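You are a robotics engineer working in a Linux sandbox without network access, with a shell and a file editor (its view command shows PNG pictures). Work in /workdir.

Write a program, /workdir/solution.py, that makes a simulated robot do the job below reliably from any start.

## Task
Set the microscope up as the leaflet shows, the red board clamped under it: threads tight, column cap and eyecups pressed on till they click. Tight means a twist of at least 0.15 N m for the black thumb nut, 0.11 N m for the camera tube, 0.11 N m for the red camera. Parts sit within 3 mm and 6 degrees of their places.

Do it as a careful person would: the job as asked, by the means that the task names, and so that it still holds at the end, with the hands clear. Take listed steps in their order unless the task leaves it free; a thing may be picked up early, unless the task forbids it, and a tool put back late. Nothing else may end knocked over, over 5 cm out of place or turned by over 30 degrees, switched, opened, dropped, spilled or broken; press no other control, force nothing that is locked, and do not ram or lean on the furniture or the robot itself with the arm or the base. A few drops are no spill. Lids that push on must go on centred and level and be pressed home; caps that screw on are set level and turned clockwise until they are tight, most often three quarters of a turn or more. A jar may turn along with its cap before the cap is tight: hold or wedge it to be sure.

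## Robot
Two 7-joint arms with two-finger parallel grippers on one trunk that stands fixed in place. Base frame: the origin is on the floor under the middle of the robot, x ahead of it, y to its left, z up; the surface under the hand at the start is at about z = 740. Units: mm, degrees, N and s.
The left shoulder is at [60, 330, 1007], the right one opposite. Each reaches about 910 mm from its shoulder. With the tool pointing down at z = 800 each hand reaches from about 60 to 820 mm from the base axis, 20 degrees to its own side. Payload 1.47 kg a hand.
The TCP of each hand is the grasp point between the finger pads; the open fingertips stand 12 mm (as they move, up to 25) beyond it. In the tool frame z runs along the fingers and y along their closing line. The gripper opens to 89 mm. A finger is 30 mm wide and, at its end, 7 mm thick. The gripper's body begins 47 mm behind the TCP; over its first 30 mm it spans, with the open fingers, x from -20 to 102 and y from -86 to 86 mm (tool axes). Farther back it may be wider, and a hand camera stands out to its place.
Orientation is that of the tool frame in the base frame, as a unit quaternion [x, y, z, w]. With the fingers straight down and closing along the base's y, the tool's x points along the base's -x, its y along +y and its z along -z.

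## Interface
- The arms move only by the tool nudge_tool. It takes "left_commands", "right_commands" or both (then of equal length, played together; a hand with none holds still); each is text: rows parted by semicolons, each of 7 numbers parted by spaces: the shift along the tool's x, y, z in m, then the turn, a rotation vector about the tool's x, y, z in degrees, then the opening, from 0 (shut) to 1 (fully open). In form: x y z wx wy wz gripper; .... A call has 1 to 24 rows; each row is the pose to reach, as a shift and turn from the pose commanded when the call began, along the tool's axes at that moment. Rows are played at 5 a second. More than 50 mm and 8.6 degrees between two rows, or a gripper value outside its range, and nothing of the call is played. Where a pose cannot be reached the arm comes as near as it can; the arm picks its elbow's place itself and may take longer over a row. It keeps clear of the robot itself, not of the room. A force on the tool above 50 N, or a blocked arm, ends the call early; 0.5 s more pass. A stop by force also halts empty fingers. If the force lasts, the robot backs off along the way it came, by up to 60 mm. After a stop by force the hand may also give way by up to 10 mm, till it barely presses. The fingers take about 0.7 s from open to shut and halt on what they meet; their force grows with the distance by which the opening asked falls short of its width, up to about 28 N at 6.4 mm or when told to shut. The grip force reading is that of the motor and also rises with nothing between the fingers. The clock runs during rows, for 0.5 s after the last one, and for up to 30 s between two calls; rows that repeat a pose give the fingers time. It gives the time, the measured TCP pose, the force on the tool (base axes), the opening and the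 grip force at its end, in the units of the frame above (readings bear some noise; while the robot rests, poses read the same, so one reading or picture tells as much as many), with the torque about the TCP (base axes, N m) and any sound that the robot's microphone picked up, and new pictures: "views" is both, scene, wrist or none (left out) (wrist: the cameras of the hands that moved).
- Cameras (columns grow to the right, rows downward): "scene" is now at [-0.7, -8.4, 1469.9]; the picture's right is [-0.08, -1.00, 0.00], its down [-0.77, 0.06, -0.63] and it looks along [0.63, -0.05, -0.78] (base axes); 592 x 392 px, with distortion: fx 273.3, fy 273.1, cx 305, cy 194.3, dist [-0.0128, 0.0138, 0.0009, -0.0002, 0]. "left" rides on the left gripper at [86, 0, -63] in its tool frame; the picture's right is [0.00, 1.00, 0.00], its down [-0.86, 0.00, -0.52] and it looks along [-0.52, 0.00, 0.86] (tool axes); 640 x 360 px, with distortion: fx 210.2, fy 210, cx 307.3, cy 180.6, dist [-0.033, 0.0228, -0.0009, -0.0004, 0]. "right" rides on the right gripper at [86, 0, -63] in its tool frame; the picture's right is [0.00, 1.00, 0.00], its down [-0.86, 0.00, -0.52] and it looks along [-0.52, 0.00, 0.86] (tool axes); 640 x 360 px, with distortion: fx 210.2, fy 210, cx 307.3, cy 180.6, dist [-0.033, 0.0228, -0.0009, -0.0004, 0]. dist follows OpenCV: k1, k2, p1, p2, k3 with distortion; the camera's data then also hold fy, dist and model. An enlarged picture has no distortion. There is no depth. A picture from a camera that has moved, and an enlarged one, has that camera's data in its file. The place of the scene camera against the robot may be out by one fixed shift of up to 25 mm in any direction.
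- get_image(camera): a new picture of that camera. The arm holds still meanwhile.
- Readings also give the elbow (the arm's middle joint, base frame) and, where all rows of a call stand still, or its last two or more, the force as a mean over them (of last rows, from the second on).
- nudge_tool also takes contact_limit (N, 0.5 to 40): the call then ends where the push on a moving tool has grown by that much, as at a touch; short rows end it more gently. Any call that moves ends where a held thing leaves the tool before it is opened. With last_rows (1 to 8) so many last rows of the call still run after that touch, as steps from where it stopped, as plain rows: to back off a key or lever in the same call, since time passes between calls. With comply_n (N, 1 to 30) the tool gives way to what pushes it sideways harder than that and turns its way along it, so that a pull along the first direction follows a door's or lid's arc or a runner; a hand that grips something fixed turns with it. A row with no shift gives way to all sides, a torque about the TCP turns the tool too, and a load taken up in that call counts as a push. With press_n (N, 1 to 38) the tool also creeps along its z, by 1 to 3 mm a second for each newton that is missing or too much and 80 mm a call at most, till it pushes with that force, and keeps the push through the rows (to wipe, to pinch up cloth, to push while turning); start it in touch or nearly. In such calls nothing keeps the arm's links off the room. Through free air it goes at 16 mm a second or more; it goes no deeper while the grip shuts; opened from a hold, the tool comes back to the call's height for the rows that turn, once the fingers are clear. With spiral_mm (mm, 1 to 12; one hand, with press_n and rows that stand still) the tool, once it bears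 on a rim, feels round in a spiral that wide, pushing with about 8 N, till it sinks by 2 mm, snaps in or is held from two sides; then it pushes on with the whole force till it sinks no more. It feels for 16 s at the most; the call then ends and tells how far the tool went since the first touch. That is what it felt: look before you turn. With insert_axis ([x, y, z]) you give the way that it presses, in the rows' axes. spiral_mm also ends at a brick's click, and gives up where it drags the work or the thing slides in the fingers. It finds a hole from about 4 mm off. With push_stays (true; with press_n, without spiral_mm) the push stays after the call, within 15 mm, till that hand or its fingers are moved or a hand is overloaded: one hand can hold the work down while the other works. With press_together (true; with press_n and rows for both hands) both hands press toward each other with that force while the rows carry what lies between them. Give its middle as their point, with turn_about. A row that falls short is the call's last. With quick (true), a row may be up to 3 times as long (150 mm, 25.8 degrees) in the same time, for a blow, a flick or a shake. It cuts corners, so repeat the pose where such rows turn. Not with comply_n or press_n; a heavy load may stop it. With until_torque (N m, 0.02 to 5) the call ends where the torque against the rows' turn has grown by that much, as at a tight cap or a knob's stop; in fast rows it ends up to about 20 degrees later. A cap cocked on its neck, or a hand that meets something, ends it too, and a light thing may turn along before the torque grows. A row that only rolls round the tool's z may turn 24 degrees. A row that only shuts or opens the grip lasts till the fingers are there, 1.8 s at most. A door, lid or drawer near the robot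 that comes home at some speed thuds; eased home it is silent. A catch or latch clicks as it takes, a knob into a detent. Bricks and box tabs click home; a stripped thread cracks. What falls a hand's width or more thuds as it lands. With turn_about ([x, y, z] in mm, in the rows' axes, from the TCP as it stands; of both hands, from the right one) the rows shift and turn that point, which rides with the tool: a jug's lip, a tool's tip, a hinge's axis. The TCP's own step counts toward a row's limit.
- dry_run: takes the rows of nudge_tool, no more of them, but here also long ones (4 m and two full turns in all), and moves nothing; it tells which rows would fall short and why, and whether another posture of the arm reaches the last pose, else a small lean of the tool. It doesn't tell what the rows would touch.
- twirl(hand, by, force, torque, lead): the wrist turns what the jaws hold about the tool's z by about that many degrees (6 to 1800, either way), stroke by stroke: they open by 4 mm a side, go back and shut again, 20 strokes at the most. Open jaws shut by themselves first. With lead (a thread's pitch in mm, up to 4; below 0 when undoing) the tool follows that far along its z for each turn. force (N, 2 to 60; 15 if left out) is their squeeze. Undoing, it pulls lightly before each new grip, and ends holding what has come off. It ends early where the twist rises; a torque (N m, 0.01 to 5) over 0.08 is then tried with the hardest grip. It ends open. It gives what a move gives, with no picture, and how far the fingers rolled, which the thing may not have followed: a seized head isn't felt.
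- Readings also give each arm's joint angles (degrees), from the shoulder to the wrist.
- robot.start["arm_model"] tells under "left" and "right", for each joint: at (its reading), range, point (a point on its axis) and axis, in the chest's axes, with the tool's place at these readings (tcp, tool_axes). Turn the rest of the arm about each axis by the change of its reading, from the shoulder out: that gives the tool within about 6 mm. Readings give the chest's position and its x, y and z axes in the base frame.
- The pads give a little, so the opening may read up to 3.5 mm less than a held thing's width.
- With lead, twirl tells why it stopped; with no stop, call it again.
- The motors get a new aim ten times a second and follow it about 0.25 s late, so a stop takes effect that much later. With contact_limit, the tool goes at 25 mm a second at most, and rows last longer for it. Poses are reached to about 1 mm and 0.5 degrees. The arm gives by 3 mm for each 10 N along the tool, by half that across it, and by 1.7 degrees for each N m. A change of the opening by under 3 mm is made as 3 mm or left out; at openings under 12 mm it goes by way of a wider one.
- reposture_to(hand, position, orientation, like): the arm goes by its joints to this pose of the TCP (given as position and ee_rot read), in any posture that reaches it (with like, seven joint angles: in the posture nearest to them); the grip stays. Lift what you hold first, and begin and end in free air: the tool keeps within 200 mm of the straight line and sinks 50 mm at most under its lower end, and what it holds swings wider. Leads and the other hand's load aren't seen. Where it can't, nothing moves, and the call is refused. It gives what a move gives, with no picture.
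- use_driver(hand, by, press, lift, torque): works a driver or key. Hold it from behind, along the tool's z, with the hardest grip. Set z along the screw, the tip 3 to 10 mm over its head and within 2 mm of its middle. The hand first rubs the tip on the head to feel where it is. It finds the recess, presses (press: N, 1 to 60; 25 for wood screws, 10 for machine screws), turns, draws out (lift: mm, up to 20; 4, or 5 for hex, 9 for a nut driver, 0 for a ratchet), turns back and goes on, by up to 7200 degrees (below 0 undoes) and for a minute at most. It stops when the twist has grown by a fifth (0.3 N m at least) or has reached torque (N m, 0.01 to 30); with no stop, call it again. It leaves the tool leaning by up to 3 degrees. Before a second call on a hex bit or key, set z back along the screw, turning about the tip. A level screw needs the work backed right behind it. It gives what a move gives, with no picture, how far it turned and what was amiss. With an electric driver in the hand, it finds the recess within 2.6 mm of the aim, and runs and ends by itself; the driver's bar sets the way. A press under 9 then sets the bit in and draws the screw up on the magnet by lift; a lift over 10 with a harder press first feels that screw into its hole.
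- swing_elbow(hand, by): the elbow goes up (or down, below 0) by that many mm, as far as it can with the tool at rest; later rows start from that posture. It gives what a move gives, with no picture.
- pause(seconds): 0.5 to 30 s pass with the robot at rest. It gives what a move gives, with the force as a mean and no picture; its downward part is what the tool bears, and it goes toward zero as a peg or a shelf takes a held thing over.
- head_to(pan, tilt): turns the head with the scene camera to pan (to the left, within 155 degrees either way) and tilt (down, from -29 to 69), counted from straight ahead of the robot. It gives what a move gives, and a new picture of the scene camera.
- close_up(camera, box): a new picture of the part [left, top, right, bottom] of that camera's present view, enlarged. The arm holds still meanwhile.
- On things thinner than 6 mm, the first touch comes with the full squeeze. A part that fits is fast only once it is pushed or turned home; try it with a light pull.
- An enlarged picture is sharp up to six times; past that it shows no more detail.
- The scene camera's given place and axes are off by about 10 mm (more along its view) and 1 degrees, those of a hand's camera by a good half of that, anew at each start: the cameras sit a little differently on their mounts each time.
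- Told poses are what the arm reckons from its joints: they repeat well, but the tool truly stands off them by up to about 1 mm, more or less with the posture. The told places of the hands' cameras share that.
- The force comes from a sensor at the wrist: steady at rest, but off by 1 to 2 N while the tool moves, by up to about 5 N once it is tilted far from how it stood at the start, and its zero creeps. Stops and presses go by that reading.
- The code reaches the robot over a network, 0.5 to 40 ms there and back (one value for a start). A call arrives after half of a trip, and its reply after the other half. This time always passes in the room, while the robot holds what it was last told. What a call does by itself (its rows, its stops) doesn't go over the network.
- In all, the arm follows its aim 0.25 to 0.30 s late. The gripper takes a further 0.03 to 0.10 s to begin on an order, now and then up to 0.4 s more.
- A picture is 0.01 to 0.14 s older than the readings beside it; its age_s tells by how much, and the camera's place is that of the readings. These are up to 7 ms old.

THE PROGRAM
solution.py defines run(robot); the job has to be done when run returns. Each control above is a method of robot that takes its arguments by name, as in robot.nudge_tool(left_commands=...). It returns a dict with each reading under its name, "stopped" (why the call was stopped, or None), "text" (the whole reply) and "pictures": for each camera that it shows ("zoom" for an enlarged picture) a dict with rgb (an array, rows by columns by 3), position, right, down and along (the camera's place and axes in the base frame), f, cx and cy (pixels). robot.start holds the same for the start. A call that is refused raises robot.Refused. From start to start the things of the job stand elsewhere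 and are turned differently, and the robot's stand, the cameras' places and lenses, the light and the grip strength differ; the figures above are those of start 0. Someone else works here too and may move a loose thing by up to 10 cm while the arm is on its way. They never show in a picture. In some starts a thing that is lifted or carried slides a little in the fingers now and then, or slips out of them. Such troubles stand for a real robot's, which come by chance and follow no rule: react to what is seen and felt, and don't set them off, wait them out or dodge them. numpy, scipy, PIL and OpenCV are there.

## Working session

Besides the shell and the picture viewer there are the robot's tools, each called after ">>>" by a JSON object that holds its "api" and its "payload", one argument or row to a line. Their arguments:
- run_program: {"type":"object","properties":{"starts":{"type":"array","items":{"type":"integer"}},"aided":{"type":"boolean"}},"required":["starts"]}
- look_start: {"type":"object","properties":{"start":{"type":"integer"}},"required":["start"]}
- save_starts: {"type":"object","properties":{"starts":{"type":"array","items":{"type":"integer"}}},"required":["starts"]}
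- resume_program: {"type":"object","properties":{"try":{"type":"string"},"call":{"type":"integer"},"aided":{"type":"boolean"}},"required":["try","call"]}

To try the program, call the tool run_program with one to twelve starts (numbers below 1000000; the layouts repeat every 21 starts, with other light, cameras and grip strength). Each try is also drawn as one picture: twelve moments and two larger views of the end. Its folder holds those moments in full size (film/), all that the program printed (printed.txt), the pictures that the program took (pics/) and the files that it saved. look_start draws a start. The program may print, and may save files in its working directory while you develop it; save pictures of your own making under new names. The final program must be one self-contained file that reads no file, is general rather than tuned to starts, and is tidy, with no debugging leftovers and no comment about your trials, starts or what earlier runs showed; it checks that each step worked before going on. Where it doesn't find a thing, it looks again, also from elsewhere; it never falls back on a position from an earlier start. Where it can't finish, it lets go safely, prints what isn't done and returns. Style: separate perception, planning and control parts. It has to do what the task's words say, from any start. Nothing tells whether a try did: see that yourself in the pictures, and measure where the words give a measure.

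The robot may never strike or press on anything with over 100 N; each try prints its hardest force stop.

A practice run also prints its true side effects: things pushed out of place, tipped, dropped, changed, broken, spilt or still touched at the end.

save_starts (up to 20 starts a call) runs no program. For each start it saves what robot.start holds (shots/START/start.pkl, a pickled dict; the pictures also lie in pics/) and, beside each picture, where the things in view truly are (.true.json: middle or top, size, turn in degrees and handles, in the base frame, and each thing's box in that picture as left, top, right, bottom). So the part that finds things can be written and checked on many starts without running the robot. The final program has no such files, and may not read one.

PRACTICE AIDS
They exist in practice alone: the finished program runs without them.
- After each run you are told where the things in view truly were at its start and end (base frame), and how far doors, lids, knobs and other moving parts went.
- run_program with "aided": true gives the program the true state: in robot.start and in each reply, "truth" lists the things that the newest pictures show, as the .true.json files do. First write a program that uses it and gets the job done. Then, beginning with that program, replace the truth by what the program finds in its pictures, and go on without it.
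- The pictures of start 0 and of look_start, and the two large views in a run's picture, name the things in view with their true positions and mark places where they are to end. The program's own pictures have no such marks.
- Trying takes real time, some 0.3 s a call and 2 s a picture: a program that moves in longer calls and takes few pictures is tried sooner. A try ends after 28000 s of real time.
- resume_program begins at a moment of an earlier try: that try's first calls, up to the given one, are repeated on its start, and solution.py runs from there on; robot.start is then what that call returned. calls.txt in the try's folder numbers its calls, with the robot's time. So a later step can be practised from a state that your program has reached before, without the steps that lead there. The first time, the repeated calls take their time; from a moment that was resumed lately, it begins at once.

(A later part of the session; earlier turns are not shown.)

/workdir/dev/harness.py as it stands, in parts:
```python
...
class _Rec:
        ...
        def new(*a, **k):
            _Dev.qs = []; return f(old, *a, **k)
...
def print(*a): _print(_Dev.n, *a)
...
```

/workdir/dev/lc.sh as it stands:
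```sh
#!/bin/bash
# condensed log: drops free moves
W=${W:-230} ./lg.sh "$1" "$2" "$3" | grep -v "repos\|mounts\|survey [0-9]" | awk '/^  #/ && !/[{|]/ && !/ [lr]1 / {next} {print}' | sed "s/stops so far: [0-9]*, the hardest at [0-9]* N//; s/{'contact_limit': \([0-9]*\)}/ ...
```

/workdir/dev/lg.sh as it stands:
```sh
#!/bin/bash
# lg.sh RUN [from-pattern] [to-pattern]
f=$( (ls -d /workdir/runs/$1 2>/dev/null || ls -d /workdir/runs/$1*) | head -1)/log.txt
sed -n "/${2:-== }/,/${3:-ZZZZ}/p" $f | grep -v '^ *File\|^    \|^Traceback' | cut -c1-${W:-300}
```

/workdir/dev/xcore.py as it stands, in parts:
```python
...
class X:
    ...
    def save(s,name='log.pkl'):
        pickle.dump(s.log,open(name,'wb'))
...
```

>>> {"api": "run_program", "payload": {
  "starts": [42,43,45,46,47,48,49,51,52,55,57,58]
}}

```text
start 42: the program ran to its end; ended at 1908 s after 954 calls; force stops 0; side effects: none; picture: runs/029_start42/film.png
truly, at the start (base frame, mm): blue board holder middle [656.0, -306.0, 757.0], turned -91.0 degrees; red logic board middle [552.0, -295.0, 755.0], turned -90.0 degrees; toe clamp middle [552.0, -375.0, 757.0], turned -90.0 degrees; toe clamp middle [552.0, -442.0, 757.0], turned -90.0 degrees; height sleeve middle [465.0, 262.0, 795.0], turned 3.0 degrees; focus arm middle [771.0, 369.0, 774.0], turned 81.0 degrees; zoom body middle [820.0, 143.0, 794.0], turned -128.0 degrees; binocular head middle [458.0, 147.0, 785.0], turned 8.0 degrees; eyepiece middle [463.0, 372.0, 764.0], turned 115.0 degrees; eyepiece middle [453.0, -24.0, 764.0], turned 3.0 degrees; spot lamp middle [700.0, -414.0, 787.0], turned -12.0 degrees; spot lamp middle [781.0, -247.0, 787.0], turned -15.0 degrees; black thumb nut middle [814.0,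 -65.0, 746.0], turned -76.0 degrees; black thumb nut middle [498.0, -590.0, 746.0], turned 148.0 degrees; column cap middle [426.0, -233.0, 748.0], turned -29.0 degrees; rubber eyecup middle [578.0, -616.0, 747.0], turned 32.0 degrees
truly, at the end (base frame, mm): blue board holder middle [602.0, -90.0, 777.0], turned -90.0 degrees; red logic board middle [603.0, -89.0, 776.0], turned -90.0 degrees; toe clamp middle [603.0, -46.0, 780.0], turned -90.0 degrees; toe clamp middle [602.0, -133.0, 780.0], turned 90.0 degrees; height sleeve middle [699.0, -89.0, 825.0], turned -90.0 degrees; focus arm middle [645.0, -90.0, 909.0], turned -90.0 degrees; zoom body middle [609.0, -90.0, 915.0], turned -91.0 degrees; binocular head middle [588.0, -90.0, 993.0], turned -91.0 degrees; eyepiece middle [549.0, -58.0, 1033.0], turned -134.0 degrees; eyepiece middle [548.0, -120.0, 1033.0], turned 7.0 degrees; spot lamp middle [603.0, -174.0, 807.0], turned 90.0 degrees; spot lamp middle [602.0, -6.0, 807.0], turned -90.0 degrees; black thumb nut middle [602.0, -46.0, 791.0], turned -90.0 degrees; black thumb nut middle [602.0, -134.0, 791.0], turned -26.0 degrees; column cap middle [699.0, -90.0, 953.0], turned 180.0 degrees; rubber eyecup middle [535.0, -119.0, 1055.0], turned 111.0 degrees
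385 right nut: turned with 0.23 N m
428 left nut: turned with 0.18 N m
678 right eyecup: it is not in the fingers
825 tube: turned with 0.18 N m
894 camera: turned with 0.18 N m
940 The microscope is set up.
954 calls 954 placed 19 real 3031s

start 43: the program ran to its end; ended at 1851 s after 994 calls; force stops 0; side effects: none; picture: runs/029_start43/film.png
truly, at the start (base frame, mm): blue board holder middle [643.0, -396.0, 757.0], turned 98.0 degrees; red logic board middle [542.0, -252.0, 755.0], turned -91.0 degrees; toe clamp middle [541.0, -332.0, 757.0], turned -91.0 degrees; toe clamp middle [540.0, -399.0, 757.0], turned -91.0 degrees; height sleeve middle [895.0, 180.0, 795.0], turned 159.0 degrees; focus arm middle [706.0, 392.0, 777.0], turned 71.0 degrees; zoom body middle [694.0, 234.0, 794.0], turned 2.0 degrees; binocular head middle [472.0, 65.0, 785.0], turned 0.0 degrees; eyepiece middle [479.0, 453.0, 764.0], turned 7.0 degrees; eyepiece middle [649.0, 147.0, 764.0], turned -34.0 degrees; spot lamp middle [683.0, -535.0, 787.0], turned 14.0 degrees; spot lamp middle [725.0, -294.0, 787.0], turned -32.0 degrees; black thumb nut middle [453.0, -28.0, 746.0], turned -55.0 degrees; black thumb nut middle [631.0, -208.0, 746.0], turned 43.0 degrees; column cap middle [501.0, -113.0, 748.0], turned -153.0 degrees; rubber eyecup middle [467.0, -255.0, 753.0], turned 91.0 degrees
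truly, at the end (base frame, mm): blue board holder middle [602.0, -40.0, 777.0], turned -90.0 degrees; red logic board middle [602.0, -39.0, 776.0], turned -90.0 degrees; toe clamp middle [602.0, 5.0, 780.0], turned 88.0 degrees; toe clamp middle [602.0, -83.0, 780.0], turned 88.0 degrees; height sleeve middle [699.0, -39.0, 825.0], turned -180.0 degrees; focus arm middle [645.0, -39.0, 909.0], turned -90.0 degrees; zoom body middle [609.0, -39.0, 915.0], turned -91.0 degrees; binocular head middle [588.0, -39.0, 993.0], turned -92.0 degrees; eyepiece middle [549.0, -6.0, 1033.0], turned 170.0 degrees; eyepiece middle [547.0, -68.0, 1033.0], turned -19.0 degrees; spot lamp middle [602.0, -123.0, 807.0], turned 90.0 degrees; spot lamp middle [602.0, 44.0, 807.0], turned -90.0 degrees; black thumb nut middle [602.0, 4.0, 791.0], turned -57.0 degrees; black thumb nut middle [602.0, -84.0, 791.0], turned -178.0 degrees; column cap middle [699.0, -39.0, 953.0], turned 90.0 degrees; rubber eyecup middle [537.0, -6.0, 1055.0], turned 4.0 degrees
45 holder: it slipped out of the fingers
404 right nut: turned with 0.23 N m
443 left nut: turned with 0.23 N m
613 left eyepiece: it slipped out of the fingers
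763 tube: it slipped out of the fingers
858 tube: turned with 0.17 N m
933 camera: turned with 0.17 N m
980 The microscope is set up.
994 calls 994 placed 19 real 2977s

start 45: the program ran to its end; ended at 1666 s after 877 calls; force stops 0; side effects: none; picture: runs/029_start45/film.png
truly, at the start (base frame, mm): blue board holder middle [664.0, -289.0, 757.0], turned 93.0 degrees; red logic board middle [543.0, -279.0, 755.0], turned -91.0 degrees; toe clamp middle [542.0, -359.0, 757.0], turned -91.0 degrees; toe clamp middle [541.0, -426.0, 757.0], turned -91.0 degrees; height sleeve middle [829.0, -50.0, 795.0], turned -96.0 degrees; focus arm middle [767.0, 360.0, 776.0], turned -154.0 degrees; zoom body middle [807.0, 111.0, 794.0], turned -121.0 degrees; binocular head middle [582.0, 142.0, 791.0], turned -90.0 degrees; eyepiece middle [527.0, 351.0, 764.0], turned 125.0 degrees; eyepiece middle [466.0, 31.0, 764.0], turned 20.0 degrees; spot lamp middle [625.0, -517.0, 787.0], turned 112.0 degrees; spot lamp middle [689.0, -449.0, 787.0], turned 176.0 degrees; black thumb nut middle [748.0, -421.0, 746.0], turned -15.0 degrees; black thumb nut middle [776.0, -151.0, 746.0], turned 100.0 degrees; column cap middle [489.0, -458.0, 754.0], turned -56.0 degrees; rubber eyecup middle [767.0, -275.0, 747.0], turned 138.0 degrees
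truly, at the end (base frame, mm): blue board holder middle [602.0, -90.0, 777.0], turned 90.0 degrees; red logic board middle [602.0, -90.0, 776.0], turned -90.0 degrees; toe clamp middle [602.0, -45.0, 780.0], turned -90.0 degrees; toe clamp middle [601.0, -133.0, 780.0], turned -88.0 degrees; height sleeve middle [699.0, -89.0, 825.0], turned -90.0 degrees; focus arm middle [645.0, -90.0, 909.0], turned -90.0 degrees; zoom body middle [609.0, -89.0, 915.0], turned -91.0 degrees; binocular head middle [588.0, -89.0, 993.0], turned -92.0 degrees; eyepiece middle [550.0, -56.0, 1033.0], turned 102.0 degrees; eyepiece middle [547.0, -118.0, 1033.0], turned 39.0 degrees; spot lamp middle [602.0, -173.0, 807.0], turned 90.0 degrees; spot lamp middle [602.0, -6.0, 807.0], turned -90.0 degrees; black thumb nut middle [602.0, -134.0, 791.0], turned 135.0 degrees; black thumb nut middle [602.0, -46.0, 791.0], turned 77.0 degrees; column cap middle [699.0, -90.0, 953.0], turned 90.0 degrees; rubber eyecup middle [535.0, -118.0, 1055.0], turned -87.0 degrees
376 right nut: turned with 0.18 N m
412 left nut: turned with 0.26 N m
741 tube: turned with 0.19 N m
815 camera: turned with 0.18 N m
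863 The microscope is set up.
877 calls 877 placed 19 real 2708s

start 46: the program ran to its end; ended at 2320 s after 1199 calls; force stops 0; side effects: ms camera on the floor; picture: runs/029_start46/film.png
truly, at the start (base frame, mm): blue board holder middle [829.0, -121.0, 757.0], turned 76.0 degrees; red logic board middle [552.0, -345.0, 755.0], turned -90.0 degrees; toe clamp middle [552.0, -425.0, 757.0], turned -90.0 degrees; toe clamp middle [552.0, -492.0, 757.0], turned -90.0 degrees; height sleeve middle [839.0, 51.0, 795.0], turned 84.0 degrees; focus arm middle [679.0, 296.0, 776.0], turned -70.0 degrees; zoom body middle [658.0, 96.0, 794.0], turned 144.0 degrees; binocular head middle [470.0, 234.0, 785.0], turned 5.0 degrees; eyepiece middle [530.0, 367.0, 764.0], turned -53.0 degrees; eyepiece middle [494.0, -143.0, 764.0], turned 101.0 degrees; spot lamp middle [630.0, -304.0, 787.0], turned -46.0 degrees; spot lamp middle [676.0, -464.0, 787.0], turned 81.0 degrees; black thumb nut middle [450.0, -648.0, 746.0], turned -46.0 degrees; black thumb nut middle [743.0, -295.0, 746.0], turned -150.0 degrees; column cap middle [744.0, -534.0, 748.0], turned 57.0 degrees; rubber eyecup middle [490.0, -513.0, 753.0], turned -69.0 degrees
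truly, at the end (base frame, mm): blue board holder middle [602.0, -139.0, 777.0], turned 90.0 degrees; red logic board middle [603.0, -139.0, 776.0], turned -91.0 degrees; toe clamp middle [602.0, -96.0, 780.0], turned -91.0 degrees; toe clamp middle [601.0, -183.0, 780.0], turned -88.0 degrees; height sleeve middle [699.0, -140.0, 825.0], turned 0.0 degrees; focus arm middle [645.0, -140.0, 909.0], turned -90.0 degrees; zoom body middle [609.0, -139.0, 915.0], turned -91.0 degrees; binocular head middle [588.0, -138.0, 993.0], turned -92.0 degrees; eyepiece middle [550.0, -106.0, 1034.0], turned -39.0 degrees; eyepiece middle [548.0, -168.0, 1033.0], turned -41.0 degrees; spot lamp middle [472.0, -50.0, 787.0], turned 0.0 degrees; spot lamp middle [676.0, -464.0, 787.0], turned 81.0 degrees; black thumb nut middle [602.0, -183.0, 791.0], turned 125.0 degrees; black thumb nut middle [602.0, -95.0, 791.0], turned -66.0 degrees; column cap middle [699.0, -140.0, 953.0], turned 90.0 degrees; rubber eyecup middle [535.0, -167.0, 1055.0], turned -30.0 degrees
425 right nut: turned with 0.19 N m
471 left nut: turned with 0.25 N m
574 arm: it has slid too far in the fingers
813 tube: it slipped out of the fingers
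950 tube: turned with 0.18 N m
964 camera: it slipped out of the fingers
1009 camera: it slipped out of the fingers
1043 camera: it is not where it was
1075 camera: it is not found, or no hand can take it
1105 camera: it is not found, or no hand can take it
1136 camera: it is not where it was
1169 camera: it is not found, or no hand can take it
1199 camera: it is not found, or no hand can take it
1199 Stopped: it is not found, or no hand can take it.
1199 Not done: camera; left lamp; right lamp
1199 calls 1199 placed 16 real 3241s

start 47: the program ran to its end; ended at 1488 s after 796 calls; force stops 0; side effects: none; picture: runs/029_start47/film.png
truly, at the start (base frame, mm): blue board holder middle [725.0, -346.0, 757.0], turned 0.0 degrees; red logic board middle [552.0, -145.0, 755.0], turned -90.0 degrees; toe clamp middle [552.0, -225.0, 757.0], turned -90.0 degrees; toe clamp middle [552.0, -292.0, 757.0], turned -90.0 degrees; height sleeve middle [892.0, 304.0, 795.0], turned -135.0 degrees; focus arm middle [825.0, 484.0, 776.0], turned -122.0 degrees; zoom body middle [708.0, 327.0, 794.0], turned 105.0 degrees; binocular head middle [538.0, 270.0, 791.0], turned -18.0 degrees; eyepiece middle [411.0, 343.0, 764.0], turned 30.0 degrees; eyepiece middle [448.0, 455.0, 764.0], turned -108.0 degrees; spot lamp middle [664.0, -179.0, 787.0], turned 174.0 degrees; spot lamp middle [726.0, -268.0, 787.0], turned 81.0 degrees; black thumb nut middle [442.0, -358.0, 750.0], turned 27.0 degrees; black thumb nut middle [844.0, -24.0, 746.0], turned -34.0 degrees; column cap middle [416.0, -309.0, 748.0], turned 176.0 degrees; rubber eyecup middle [438.0, -19.0, 747.0], turned 168.0 degrees
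truly, at the end (base frame, mm): blue board holder middle [602.0, 60.0, 777.0], turned 90.0 degrees; red logic board middle [602.0, 60.0, 776.0], turned -91.0 degrees; toe clamp middle [603.0, 103.0, 780.0], turned -88.0 degrees; toe clamp middle [602.0, 17.0, 780.0], turned -90.0 degrees; height sleeve middle [813.0, 282.0, 759.0], turned 167.0 degrees; focus arm middle [825.0, 485.0, 776.0], turned -122.0 degrees; zoom body middle [782.0, 372.0, 780.0], turned 118.0 degrees; binocular head middle [538.0, 270.0, 791.0], turned -18.0 degrees; eyepiece middle [411.0, 343.0, 764.0], turned 30.0 degrees; eyepiece middle [448.0, 455.0, 764.0], turned -108.0 degrees; spot lamp middle [664.0, -179.0, 787.0], turned 174.0 degrees; spot lamp middle [726.0, -268.0, 787.0], turned 81.0 degrees; black thumb nut middle [602.0, 16.0, 791.0], turned -176.0 degrees; black thumb nut middle [602.0, 104.0, 791.0], turned 9.0 degrees; column cap middle [416.0, -309.0, 748.0], turned 176.0 degrees; rubber eyecup middle [438.0, -19.0, 747.0], turned 168.0 degrees
123 left nut: the fingers did not get hold of it
311 right nut: it is no longer on its thread
504 right nut: turned with 0.20 N m
545 left nut: turned with 0.19 N m
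560 sleeve: it slipped out of the fingers
601 sleeve: it slipped out of the fingers
639 sleeve: it is not found, or no hand can take it
671 sleeve: it is not where it was
704 sleeve: it is not found, or no hand can take it
734 sleeve: it is not found, or no hand can take it
764 sleeve: it is not where it was
796 sleeve: it is not found, or no hand can take it
796 Stopped: it is not found, or no hand can take it.
796 Not done: sleeve; arm; cap; zoom; head; left eyepiece; right eyepiece; left eyecup; right eyecup; tube; camera; left lamp; right lamp
796 calls 796 placed 6 real 1972s

start 48: the program ran to its end; ended at 1951 s after 1018 calls; force stops 0; side effects: none; picture: runs/029_start48/film.png
truly, at the start (base frame, mm): blue board holder middle [645.0, -261.0, 757.0], turned -92.0 degrees; red logic board middle [526.0, -242.0, 755.0], turned -87.0 degrees; toe clamp middle [531.0, -321.0, 757.0], turned -87.0 degrees; toe clamp middle [534.0, -388.0, 757.0], turned -87.0 degrees; height sleeve middle [705.0, 124.0, 795.0], turned -29.0 degrees; focus arm middle [733.0, 351.0, 776.0], turned -152.0 degrees; zoom body middle [460.0, 64.0, 794.0], turned -73.0 degrees; binocular head middle [553.0, 186.0, 791.0], turned -92.0 degrees; eyepiece middle [490.0, 324.0, 764.0], turned -8.0 degrees; eyepiece middle [438.0, 312.0, 764.0], turned 139.0 degrees; spot lamp middle [778.0, -176.0, 787.0], turned 89.0 degrees; spot lamp middle [810.0, -8.0, 787.0], turned 74.0 degrees; black thumb nut middle [467.0, -148.0, 746.0], turned -95.0 degrees; black thumb nut middle [525.0, -468.0, 752.0], turned -103.0 degrees; column cap middle [673.0, -373.0, 748.0], turned 82.0 degrees; rubber eyecup middle [491.0, -71.0, 747.0], turned -46.0 degrees
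truly, at the end (base frame, mm): blue board holder middle [602.0, -40.0, 777.0], turned -90.0 degrees; red logic board middle [603.0, -39.0, 776.0], turned -91.0 degrees; toe clamp middle [602.0, 3.0, 780.0], turned 87.0 degrees; toe clamp middle [602.0, -83.0, 780.0], turned -94.0 degrees; height sleeve middle [699.0, -39.0, 825.0], turned -90.0 degrees; focus arm middle [645.0, -40.0, 909.0], turned -90.0 degrees; zoom body middle [609.0, -39.0, 915.0], turned -91.0 degrees; binocular head middle [588.0, -39.0, 993.0], turned -92.0 degrees; eyepiece middle [550.0, -6.0, 1033.0], turned -19.0 degrees; eyepiece middle [547.0, -68.0, 1033.0], turned 101.0 degrees; spot lamp middle [602.0, -123.0, 807.0], turned 89.0 degrees; spot lamp middle [602.0, 44.0, 807.0], turned -90.0 degrees; black thumb nut middle [602.0, 4.0, 791.0], turned 7.0 degrees; black thumb nut middle [602.0, -84.0, 791.0], turned 37.0 degrees; column cap middle [699.0, -40.0, 953.0], turned -180.0 degrees; rubber eyecup middle [537.0, -6.0, 1055.0], turned 123.0 degrees
360 right nut: turned with 0.29 N m
392 left nut: turned with 0.23 N m
450 tube: it slipped out of the fingers
713 tube: it slipped out of the fingers
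845 tube: turned with 0.20 N m
859 camera: it slipped out of the fingers
956 camera: turned with 0.17 N m
1004 The microscope is set up.
1018 calls 1018 placed 19 real 3051s

start 49: the program ran to its end; ended at 1780 s after 911 calls; force stops 0; side effects: none; picture: runs/029_start49/film.png
truly, at the start (base frame, mm): blue board holder middle [838.0, 36.0, 757.0], turned -46.0 degrees; red logic board middle [545.0, -255.0, 755.0], turned -90.0 degrees; toe clamp middle [545.0, -335.0, 757.0], turned -90.0 degrees; toe clamp middle [544.0, -402.0, 757.0], turned -90.0 degrees; height sleeve middle [707.0, 126.0, 795.0], turned 168.0 degrees; focus arm middle [742.0, 398.0, 774.0], turned -65.0 degrees; zoom body middle [658.0, 237.0, 794.0], turned 44.0 degrees; binocular head middle [474.0, 301.0, 776.0], turned 169.0 degrees; eyepiece middle [558.0, 266.0, 764.0], turned -91.0 degrees; eyepiece middle [462.0, -56.0, 764.0], turned 123.0 degrees; spot lamp middle [798.0, -69.0, 787.0], turned -20.0 degrees; spot lamp middle [709.0, -422.0, 787.0], turned 22.0 degrees; black thumb nut middle [649.0, -402.0, 746.0], turned -46.0 degrees; black thumb nut middle [521.0, -582.0, 746.0], turned 150.0 degrees; column cap middle [631.0, -560.0, 748.0], turned -164.0 degrees; rubber eyecup middle [646.0, -250.0, 747.0], turned -105.0 degrees
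truly, at the end (base frame, mm): blue board holder middle [602.0, -40.0, 777.0], turned 90.0 degrees; red logic board middle [603.0, -39.0, 776.0], turned -91.0 degrees; toe clamp middle [602.0, 3.0, 780.0], turned 88.0 degrees; toe clamp middle [601.0, -83.0, 780.0], turned -85.0 degrees; height sleeve middle [699.0, -40.0, 825.0], turned 180.0 degrees; focus arm middle [645.0, -40.0, 909.0], turned -90.0 degrees; zoom body middle [609.0, -39.0, 915.0], turned -91.0 degrees; binocular head middle [588.0, -39.0, 993.0], turned -92.0 degrees; eyepiece middle [549.0, -6.0, 1033.0], turned -20.0 degrees; eyepiece middle [547.0, -68.0, 1033.0], turned 75.0 degrees; spot lamp middle [602.0, 44.0, 807.0], turned -90.0 degrees; spot lamp middle [602.0, -123.0, 807.0], turned 91.0 degrees; black thumb nut middle [602.0, 4.0, 791.0], turned -105.0 degrees; black thumb nut middle [602.0, -84.0, 791.0], turned -65.0 degrees; column cap middle [699.0, -40.0, 953.0], turned -90.0 degrees; rubber eyecup middle [537.0, -6.0, 1055.0], turned -69.0 degrees
412 right nut: turned with 0.29 N m
456 left nut: turned with 0.18 N m
775 tube: turned with 0.17 N m
845 camera: turned with 0.18 N m
897 The microscope is set up.
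911 calls 911 placed 19 real 2958s

start 51: the program ran to its end; ended at 2104 s after 1071 calls; force stops 0; side effects: none; picture: runs/029_start51/film.png
truly, at the start (base frame, mm): blue board holder middle [674.0, -164.0, 757.0], turned -96.0 degrees; red logic board middle [568.0, -135.0, 755.0], turned -93.0 degrees; toe clamp middle [564.0, -215.0, 757.0], turned -93.0 degrees; toe clamp middle [560.0, -282.0, 757.0], turned -93.0 degrees; height sleeve middle [482.0, 142.0, 795.0], turned 39.0 degrees; focus arm middle [750.0, 493.0, 777.0], turned -74.0 degrees; zoom body middle [873.0, 117.0, 794.0], turned -62.0 degrees; binocular head middle [766.0, 269.0, 785.0], turned 145.0 degrees; eyepiece middle [638.0, 314.0, 764.0], turned -17.0 degrees; eyepiece middle [505.0, 428.0, 764.0], turned -155.0 degrees; spot lamp middle [825.0, -56.0, 787.0], turned -114.0 degrees; spot lamp middle [759.0, -120.0, 787.0], turned -138.0 degrees; black thumb nut middle [669.0, -316.0, 746.0], turned 92.0 degrees; black thumb nut middle [714.0, -281.0, 746.0], turned -86.0 degrees; column cap middle [449.0, -109.0, 752.0], turned 143.0 degrees; rubber eyecup middle [513.0, -440.0, 747.0], turned -84.0 degrees
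truly, at the end (base frame, mm): blue board holder middle [602.0, 60.0, 777.0], turned -90.0 degrees; red logic board middle [602.0, 60.0, 776.0], turned -90.0 degrees; toe clamp middle [602.0, 103.0, 780.0], turned -92.0 degrees; toe clamp middle [602.0, 16.0, 780.0], turned 90.0 degrees; height sleeve middle [699.0, 60.0, 825.0], turned -180.0 degrees; focus arm middle [645.0, 60.0, 909.0], turned -90.0 degrees; zoom body middle [609.0, 60.0, 915.0], turned -91.0 degrees; binocular head middle [588.0, 61.0, 993.0], turned -92.0 degrees; eyepiece middle [548.0, 31.0, 1033.0], turned -39.0 degrees; eyepiece middle [549.0, 93.0, 1033.0], turned -25.0 degrees; spot lamp middle [602.0, -23.0, 807.0], turned 90.0 degrees; spot lamp middle [602.0, 143.0, 807.0], turned -90.0 degrees; black thumb nut middle [602.0, 16.0, 791.0], turned -132.0 degrees; black thumb nut middle [602.0, 104.0, 791.0], turned 11.0 degrees; column cap middle [699.0, 60.0, 953.0], turned -180.0 degrees; rubber eyecup middle [535.0, 31.0, 1055.0], turned -117.0 degrees
408 right nut: turned with 0.19 N m
453 left nut: turned with 0.24 N m
643 zoom: it slipped out of the fingers
680 zoom: it is not where it was
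940 tube: turned with 0.17 N m
1011 camera: turned with 0.19 N m
1057 The microscope is set up.
1071 calls 1071 placed 19 real 3330s

start 52: the program ran to its end; ended at 1775 s after 907 calls; force stops 0; side effects: none; picture: runs/029_start52/film.png
truly, at the start (base frame, mm): blue board holder middle [656.0, -285.0, 757.0], turned -86.0 degrees; red logic board middle [570.0, -239.0, 755.0], turned -96.0 degrees; toe clamp middle [563.0, -319.0, 757.0], turned -96.0 degrees; toe clamp middle [556.0, -385.0, 757.0], turned -96.0 degrees; height sleeve middle [762.0, 152.0, 795.0], turned 176.0 degrees; focus arm middle [747.0, 350.0, 777.0], turned -102.0 degrees; zoom body middle [699.0, 232.0, 794.0], turned -5.0 degrees; binocular head middle [451.0, 44.0, 785.0], turned -91.0 degrees; eyepiece middle [702.0, 445.0, 764.0], turned 175.0 degrees; eyepiece middle [895.0, 171.0, 764.0], turned -164.0 degrees; spot lamp middle [731.0, -211.0, 787.0], turned 59.0 degrees; spot lamp middle [817.0, -143.0, 787.0], turned 122.0 degrees; black thumb nut middle [504.0, -540.0, 746.0], turned 101.0 degrees; black thumb nut middle [658.0, -450.0, 746.0], turned -7.0 degrees; column cap middle [473.0, -188.0, 752.0], turned -147.0 degrees; rubber eyecup middle [687.0, -533.0, 747.0], turned -16.0 degrees
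truly, at the end (base frame, mm): blue board holder middle [602.0, -40.0, 777.0], turned -90.0 degrees; red logic board middle [602.0, -40.0, 776.0], turned -91.0 degrees; toe clamp middle [603.0, 4.0, 780.0], turned -88.0 degrees; toe clamp middle [602.0, -83.0, 780.0], turned 89.0 degrees; height sleeve middle [699.0, -40.0, 825.0], turned -180.0 degrees; focus arm middle [645.0, -40.0, 909.0], turned -90.0 degrees; zoom body middle [609.0, -40.0, 915.0], turned -91.0 degrees; binocular head middle [588.0, -39.0, 993.0], turned -92.0 degrees; eyepiece middle [550.0, -7.0, 1033.0], turned -83.0 degrees; eyepiece middle [548.0, -69.0, 1033.0], turned 75.0 degrees; spot lamp middle [602.0, -124.0, 807.0], turned 90.0 degrees; spot lamp middle [602.0, 44.0, 807.0], turned -89.0 degrees; black thumb nut middle [602.0, -83.0, 791.0], turned -117.0 degrees; black thumb nut middle [602.0, 4.0, 791.0], turned 117.0 degrees; column cap middle [699.0, -40.0, 953.0], turned -90.0 degrees; rubber eyecup middle [535.0, -68.0, 1055.0], turned -118.0 degrees
362 right nut: turned with 0.23 N m
392 left nut: turned with 0.23 N m
457 arm: the fingers did not get hold of it
771 tube: turned with 0.20 N m
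844 camera: turned with 0.18 N m
893 The microscope is set up.
907 calls 907 placed 19 real 2896s

start 55: the program ran to its end; ended at 2055 s after 1043 calls; force stops 0; side effects: none; picture: runs/029_start55/film.png
truly, at the start (base frame, mm): blue board holder middle [641.0, -151.0, 757.0], turned -89.0 degrees; red logic board middle [544.0, -178.0, 755.0], turned -93.0 degrees; toe clamp middle [541.0, -258.0, 757.0], turned -93.0 degrees; toe clamp middle [538.0, -324.0, 757.0], turned -93.0 degrees; height sleeve middle [894.0, 216.0, 795.0], turned -171.0 degrees; focus arm middle [701.0, 485.0, 780.0], turned -76.0 degrees; zoom body middle [666.0, 340.0, 794.0], turned 174.0 degrees; binocular head middle [462.0, 84.0, 785.0], turned 100.0 degrees; eyepiece middle [494.0, 481.0, 764.0], turned 106.0 degrees; eyepiece middle [437.0, 485.0, 764.0], turned -10.0 degrees; spot lamp middle [738.0, -179.0, 787.0], turned 118.0 degrees; spot lamp middle [659.0, -393.0, 787.0], turned 158.0 degrees; black thumb nut middle [427.0, -324.0, 750.0], turned -27.0 degrees; black thumb nut middle [811.0, -44.0, 746.0], turned -78.0 degrees; column cap middle [507.0, -429.0, 752.0], turned 72.0 degrees; rubber eyecup middle [774.0, -266.0, 747.0], turned 87.0 degrees
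truly, at the end (base frame, mm): blue board holder middle [602.0, 60.0, 777.0], turned -90.0 degrees; red logic board middle [602.0, 60.0, 776.0], turned -90.0 degrees; toe clamp middle [602.0, 104.0, 780.0], turned 88.0 degrees; toe clamp middle [601.0, 17.0, 780.0], turned 89.0 degrees; height sleeve middle [699.0, 60.0, 825.0], turned -180.0 degrees; focus arm middle [645.0, 60.0, 909.0], turned -90.0 degrees; zoom body middle [608.0, 60.0, 915.0], turned -91.0 degrees; binocular head middle [587.0, 61.0, 993.0], turned -92.0 degrees; eyepiece middle [547.0, 31.0, 1033.0], turned -147.0 degrees; eyepiece middle [549.0, 93.0, 1033.0], turned 12.0 degrees; spot lamp middle [602.0, 144.0, 807.0], turned -90.0 degrees; spot lamp middle [602.0, -23.0, 807.0], turned 90.0 degrees; black thumb nut middle [602.0, 104.0, 791.0], turned -164.0 degrees; black thumb nut middle [602.0, 16.0, 791.0], turned -1.0 degrees; column cap middle [699.0, 60.0, 953.0], turned 0.0 degrees; rubber eyecup middle [536.0, 93.0, 1055.0], turned -150.0 degrees
124 left nut: the fingers did not get hold of it
451 right nut: turned with 0.18 N m
494 left nut: turned with 0.18 N m
730 right eyecup: it is not in the fingers
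772 right eyecup: it is not in the fingers
914 tube: turned with 0.18 N m
983 camera: turned with 0.20 N m
1029 The microscope is set up.
1043 calls 1043 placed 19 real 3142s

start 57: the program ran to its end; ended at 930 s after 411 calls; force stops 0; side effects: none; picture: runs/029_start57/film.png
truly, at the start (base frame, mm): blue board holder middle [667.0, -243.0, 757.0], turned -84.0 degrees; red logic board middle [535.0, -244.0, 755.0], turned -80.0 degrees; toe clamp middle [548.0, -323.0, 757.0], turned -80.0 degrees; toe clamp middle [560.0, -389.0, 757.0], turned -80.0 degrees; height sleeve middle [884.0, 8.0, 795.0], turned 139.0 degrees; focus arm middle [721.0, 386.0, 776.0], turned 40.0 degrees; zoom body middle [743.0, 166.0, 794.0], turned -174.0 degrees; binocular head middle [449.0, 240.0, 785.0], turned 153.0 degrees; eyepiece middle [855.0, 242.0, 764.0], turned -45.0 degrees; eyepiece middle [498.0, 422.0, 764.0], turned -118.0 degrees; spot lamp middle [771.0, -340.0, 787.0], turned 173.0 degrees; spot lamp middle [779.0, -259.0, 787.0], turned -51.0 degrees; black thumb nut middle [474.0, 69.0, 746.0], turned -68.0 degrees; black thumb nut middle [511.0, -559.0, 746.0], turned -20.0 degrees; column cap middle [721.0, -437.0, 748.0], turned -63.0 degrees; rubber eyecup middle [436.0, -54.0, 747.0], turned 107.0 degrees
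truly, at the end (base frame, mm): blue board holder middle [602.0, -40.0, 777.0], turned -90.0 degrees; red logic board middle [604.0, -38.0, 778.0], turned -89.0 degrees; toe clamp middle [548.0, -323.0, 757.0], turned -80.0 degrees; toe clamp middle [560.0, -389.0, 757.0], turned -80.0 degrees; height sleeve middle [884.0, 8.0, 795.0], turned 139.0 degrees; focus arm middle [721.0, 386.0, 776.0], turned 40.0 degrees; zoom body middle [743.0, 166.0, 794.0], turned -174.0 degrees; binocular head middle [449.0, 240.0, 785.0], turned 153.0 degrees; eyepiece middle [855.0, 242.0, 764.0], turned -45.0 degrees; eyepiece middle [498.0, 422.0, 764.0], turned -118.0 degrees; spot lamp middle [771.0, -340.0, 787.0], turned 173.0 degrees; spot lamp middle [779.0, -259.0, 787.0], turned -51.0 degrees; black thumb nut middle [474.0, 69.0, 746.0], turned -68.0 degrees; black thumb nut middle [511.0, -559.0, 746.0], turned -20.0 degrees; column cap middle [721.0, -437.0, 748.0], turned -63.0 degrees; rubber eyecup middle [436.0, -54.0, 747.0], turned 107.0 degrees
66 holder: it does not go in
148 board: it does not sit in its place
204 board: it does not sit in its place
241 board: it is not found, or no hand can take it
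273 board: it is not where it was
309 board: it is not found, or no hand can take it
343 board: it is not found, or no hand can take it
375 board: it is not where it was
411 board: it is not found, or no hand can take it
411 Stopped: it is not found, or no hand can take it.
411 Not done: board; left clamp; right clamp; left nut; right nut; sleeve; arm; cap; zoom; head; left eyepiece; right eyepiece; left eyecup; right eyecup; tube; camera; left lamp; right lamp
411 calls 411 placed 1 real 1238s

start 58: the program ran to its end; ended at 1859 s after 949 calls; force stops 0; side effects: none; picture: runs/029_start58/film.png
truly, at the start (base frame, mm): blue board holder middle [788.0, -361.0, 757.0], turned -168.0 degrees; red logic board middle [552.0, -345.0, 755.0], turned -90.0 degrees; toe clamp middle [552.0, -425.0, 757.0], turned -90.0 degrees; toe clamp middle [552.0, -492.0, 757.0], turned -90.0 degrees; height sleeve middle [477.0, -119.0, 795.0], turned -14.0 degrees; focus arm middle [829.0, 211.0, 774.0], turned -94.0 degrees; zoom body middle [701.0, 38.0, 794.0], turned -113.0 degrees; binocular head middle [475.0, 56.0, 791.0], turned 171.0 degrees; eyepiece middle [548.0, 321.0, 764.0], turned -42.0 degrees; eyepiece middle [495.0, 197.0, 764.0], turned -145.0 degrees; spot lamp middle [803.0, -442.0, 787.0], turned 163.0 degrees; spot lamp middle [662.0, -570.0, 787.0], turned -53.0 degrees; black thumb nut middle [439.0, -346.0, 747.0], turned 135.0 degrees; black thumb nut middle [439.0, -625.0, 746.0], turned 179.0 degrees; column cap middle [436.0, -454.0, 752.0], turned -84.0 degrees; rubber eyecup middle [792.0, -267.0, 747.0], turned 7.0 degrees
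truly, at the end (base frame, mm): blue board holder middle [602.0, -140.0, 777.0], turned -90.0 degrees; red logic board middle [602.0, -139.0, 776.0], turned -91.0 degrees; toe clamp middle [603.0, -96.0, 780.0], turned -92.0 degrees; toe clamp middle [602.0, -183.0, 780.0], turned -90.0 degrees; height sleeve middle [699.0, -140.0, 825.0], turned 180.0 degrees; focus arm middle [645.0, -140.0, 909.0], turned -90.0 degrees; zoom body middle [609.0, -140.0, 915.0], turned -90.0 degrees; binocular head middle [588.0, -140.0, 993.0], turned -91.0 degrees; eyepiece middle [549.0, -108.0, 1033.0], turned 16.0 degrees; eyepiece middle [548.0, -170.0, 1033.0], turned -54.0 degrees; spot lamp middle [602.0, -56.0, 807.0], turned -91.0 degrees; spot lamp middle [602.0, -223.0, 807.0], turned 90.0 degrees; black thumb nut middle [603.0, -96.0, 791.0], turned -138.0 degrees; black thumb nut middle [602.0, -184.0, 791.0], turned -131.0 degrees; column cap middle [699.0, -140.0, 953.0], turned 180.0 degrees; rubber eyecup middle [536.0, -108.0, 1055.0], turned 147.0 degrees
418 right nut: turned with 0.23 N m
463 left nut: turned with 0.19 N m
815 tube: turned with 0.18 N m
884 camera: turned with 0.17 N m
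935 The microscope is set up.
949 calls 949 placed 19 real 2998s
```

```bash
cd /workdir/dev; export OMP_NUM_THREADS=1; python3 - <<'E'
from PIL import Image; import glob
F=sorted(glob.glob('/workdir/runs/029_*/end.png')); print(len(F)); ims=[Image.open(f) for f in F]; print(ims[0].size)
W=640; ims=[i.resize((W,int(i.size[1]*W/i.size[0]))) for i in ims]; h=ims[0].size[1]
m=Image.new('RGB',(W*2,h*((len(ims)+1)//2)))
for k,i in enumerate(ims): m.paste(i,(W*(k%2),h*(k//2)))
m.save('/tmp/m.png')
E
W=190 ./lc.sh 029_start57 "== holder" "not found" | sed -E 's/ T\([^)]*\)//' | head -90
```

```text
9
(1280, 358)
== holder  call 36  real 346s
 plan 8.2s holder right w52 g7/1.0 (665,-243,740 l8 r97 o66)>(600,-41,758 l7 r121 o59)
 refit holder True (668.9 -239.8 757.5) tilt 0.0 d (3.4 4.0 -0.0) a0.5 q(0.74 0.49) s12
 refit holder True (669.5 -240.5 757.5) tilt 0.0 d (0.6 -0.6 -0.0) a0.1 q(0.57 0.45) s13
  #41 t87 r1 p(668.4 -223.8 802.6) F(0.4 -0.4 0.7) w66.0 g0  
  #42 t90 r12 p(668.0 -231.0 765.8) F(0.0 -0.2 -0.1) w66.0 g0 c6 
  #43 t92 r1 p(668.4 -231.1 766.0) F(-0.2 -0.3 0.6) w52.0 g28  
  #44 t94 r9 p(668.4 -230.1 806.3) F(0.1 -0.3 -2.6) w52.0 g28 c18 
 held True (-3.8 0.1 1.5 -0.0 0.7 0.0) q(0.67) s14
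 stand True base (604.5 -36.8 739.8 0.0 0.0 -0.5) q(0.58) s16
  #48 t99 r5 p(604.4 -23.8 796.2) F(0.0 -0.4 -2.8) w52.0 g28 c8 
  #49 t102 r12 p(605.4 -22.8 791.6) F(0.1 -0.6 -1.1) w52.0 g28 c5 row8 TOUCH
 lower left 4.8
  #50 t102 r1 p(605.5 -23.2 791.4) F(-0.1 0.4 -0.8) w52.0 g27  
  #51 t111 r3 p(601.5 -28.4 785.7) F(0.8 0.8 -1.7) w52.5 g28 {'press_n': 10, 'spiral_mm': 4} the right tool went since the first touch: [-4.2, -5.4, -5.6] | stopped 
 insert False (-3.0 -5.0 -1.1)
 held True (0.2 0.1 -0.4 0.1 0.1 0.5) q(0.66) s17
 stand True base (604.4 -36.7 739.8 -0.0 0.0 -0.4) q(0.54) s19
  #55 t114 r5 p(604.1 -23.2 796.3) F(0.0 -0.2 -2.9) w52.0 g28 c8 
  #56 t116 r12 p(604.6 -23.0 790.7) F(0.2 -0.3 -1.5) w52.0 g28 c5 row8 TOUCH
 lower left 4.2
  #57 t117 r1 p(604.7 -23.0 790.7) F(0.0 0.0 -2.1) w52.0 g28  
  #58 t125 r3 p(602.0 -28.6 785.0) F(0.2 0.2 -0.8) w52.0 g28 {'press_n': 10, 'spiral_mm': 4} the right tool went since the first touch: [-3.2, -5.9, -4.9] | stopped 
 insert False (-2.4 -5.1 -1.5)
 held True (-0.1 0.0 -0.4 0.0 0.9 -0.6) q(0.65) s20
 stand True base (604.2 -36.8 739.9 0.0 0.0 -0.5) q(0.55) s22
  #62 t128 r5 p(603.7 -23.8 796.4) F(0.3 -0.5 -2.3) w52.0 g28 c8 
  #63 t130 r12 p(604.6 -23.3 790.4) F(0.1 -0.2 -1.4) w52.0 g28 c5 row8 TOUCH
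 lower left 4.4
  #64 t131 r1 p(605.0 -23.6 790.5) F(0.1 -0.1 -2.0) w52.0 g28  
  #65 t140 r3 p(601.9 -28.7 784.8) F(0.3 0.3 -1.8) w52.0 g28 {'press_n': 10, 'spiral_mm': 4} the right tool went since the first touch: [-3.3, -5.3, -5.5] | stopped i
 insert False (-2.2 -5.2 -1.2)
 !! TROUBLE it does not go in
 held True (-0.1 -0.1 -0.6 -0.0 1.8 0.2) q(0.69) s23
  #69 t147 r6 p(668.6 -227.3 778.5) F(0.2 -0.2 -2.6) w52.0 g28 c8 
  #70 t151 r16 p(668.5 -227.4 764.4) F(0.5 -0.2 -2.5) w52.0 g28 c5 row15 TOUCH
 lower left -1.1
  #71 t152 r1 p(668.6 -227.4 764.5) F(0.3 -0.5 -0.4) w66.3 g0  
 stand True base (600.2 -39.9 739.9 -0.0 -0.0 -0.1) q(0.37 0.42 0.42) s33
 plan 1.1s holder right w52 g7/1.0 (669,-240,739 l7 r88 o66)>(600,-39,759 l7 r114 o59)
 refit holder True (672.3 -236.5 757.5) tilt 0.0 d (2.8 3.9 0.0) a0.0 q(0.84 0.74) s44
 refit holder True (672.2 -236.7 757.5) tilt 0.0 d (-0.1 -0.2 -0.0) a0.0 q(0.80 0.68) s45
  #109 t240 r1 p(673.5 -250.7 801.2) F(0.1 0.5 0.0) w65.5 g0  
  #110 t243 r12 p(673.4 -247.1 766.7) F(-0.1 0.4 0.4) w65.5 g0 c6 
  #111 t244 r1 p(672.9 -246.8 766.6) F(-0.1 0.5 0.6) w52.0 g28  
  #112 t247 r9 p(673.6 -247.3 807.2) F(0.1 0.4 -2.2) w52.0 g28 c18 
 held True (-2.6 0.0 0.9 -0.0 0.6 0.1) q(0.75) s46
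 stand True base (604.6 -37.4 739.9 0.0 -0.0 -0.2) q(0.65) s48
  #116 t252 r4 p(605.5 -45.2 796.9) F(0.2 0.2 -2.3) w52.0 g28 c8 
  #117 t254 r12 p(604.8 -45.1 791.7) F(-0.1 -0.2 -1.9) w52.0 g28 c5 row8 TOUCH
 lower left 3.9
  #118 t255 r1 p(604.9 -45.1 791.8) F(0.2 0.1 -2.2) w52.0 g28  
  #119 t263 r3 p(601.6 -48.3 786.6) F(0.8 1.0 -1.7) w52.0 g28 {'press_n': 10, 'spiral_mm': 4} the right tool went since the first touch: [-3.5, -3.2, -4.7] | stopped
 insert True (-3.0 -3.3 -1.2)
  #120 t264 r1 p(601.6 -48.3 786.6) F(0.2 0.6 0.3) w58.5 g0  
 stand True base (604.9 -37.6 740.0 0.0 -0.0 -0.1) q(0.72) s50
 placed holder (2.7 2.8 -0.5 0.4 -0.2 -0.2) q(0.77) s51
 check felt (-3.1 -3.3 -1.2 -0.0 0.2 0.2) seen (-0.4 -0.5 -0.5 0.4 -0.0 0.0) at (604.5 -38.1 776.9)
== board  call 125  real 576s
 plan 0.7s board right w34 g0/0.0 (533,-244,753 l0 r90 o48)>(604,-38,777 l0 r118 o41)
 refit board True (537.2 -241.5 755.0) tilt 0.0 d (3.9 3.4 -0.0) a0.1 q(0.91 0.91) s52
 refit board True (536.8 -241.8 755.0) tilt 0.0 d (-0.4 -0.4 0.0) a0.0 q(0.80 0.93) s53
  #131 t280 r12 p(537.2 -242.8 776.0) F(0.6 0.0 0.2) w48.4 g0 c6 
  #132 t281 r1 p(537.2 -242.7 776.0) F(0.7 0.1 0.1) w34.1 g28  
  #133 t284 r8 p(537.2 -242.4 815.3) F(0.6 0.0 0.1) w34.1 g28 c18 
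 held True (-2.2 0.1 -0.6 -0.0 0.4 0.0) q(0.90) s54
 stand True base (604.9 -37.5 739.9 0.0 -0.0 -0.2) q(0.61) s56
 placed holder (0.0 0.2 -0.2 0.1 0.0 0.1) q(0.69) s57
  #137 t289 r5 p(604.6 -36.7 805.6) F(0.3 0.2 0.2) w34.1 g27 c8 
  #138 t291 r8 p(605.0 -36.7 798.6) F(0.7 -0.4 2.9) w34.1 g28 c5 
 lower left -0.7
 insert True (0.6 0.1 -0.7)
  #140 t294 r1 p(603.9 -36.8 798.7) F(0.5 -0.1 0.3) w40.8 g0  
 stand True base (605.2 -37.6 739.9 0.0 -0.0 -0.2) q(0.69) s59
 placed holder (0.0 0.2 -0.1 0.0 -0.2 -0.0) q(0.75) s60
 placed board (3.2 1.9 1.8 -0.9 0.1 -0.1) q(0.79) s61
 stand True base (607.2 -52.6 740.0 -0.0 0.0 -0.2) q(0.28 0.34 0.30) s63
 placed holder (-0.2 -0.1 0.5 -0.4 0.9 -0.3) q(0.48) s64
 placed board (0.3 1.1 -0.2 -2.6 -0.8 1.9) q(0.51) s65
 !! TROUBLE it does not sit in its place
 check felt (-0.6 -0.1 2.6 -0.1 -0.1 -0.1) seen (-0.3 1.0 -0.2 1.4 -4.2 -178.2) at (606.5 -51.7 776.1)
  #149 t308 r1 p(622.0 -120.1 862.5) F(-0.9 1.0 1.3) w88.9 g0  
  #150 t310 r6 p(628.3 -155.4 897.8) F(-0.9 1.1 0.9) w88.9 g0 c15 
 stand True base (600.7 -40.3 739.9 0.0 0.0 -0.0) q(0.15 0.60) s77
 plan 3.0s board right w34 g0/9.0 (602,-37,777 l0 r118 o48)>(600,-40,777 l0 r118 o41)
 refit board True (607.3 -35.4 779.4) tilt 0.0 d (4.9 2.6 0.4) a0.0 q(0.91 0.91) s90
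 refit board True (607.4 -35.2 778.9) tilt 0.0 d (0.1 0.2 -0.5) a0.0 q(0.84 0.90) s91
  #187 t377 r15 p(607.1 -35.3 799.6) F(0.5 -0.1 0.1) w41.1 g0 c6 
  #188 t378 r1 p(607.1 -35.3 799.7) F(0.5 -0.2 0.5) w34.1 g28  
  #189 t380 r7 p(607.6 -35.1 830.5) F(0.4 0.1 -0.1) w34.1 g28 c18 
```

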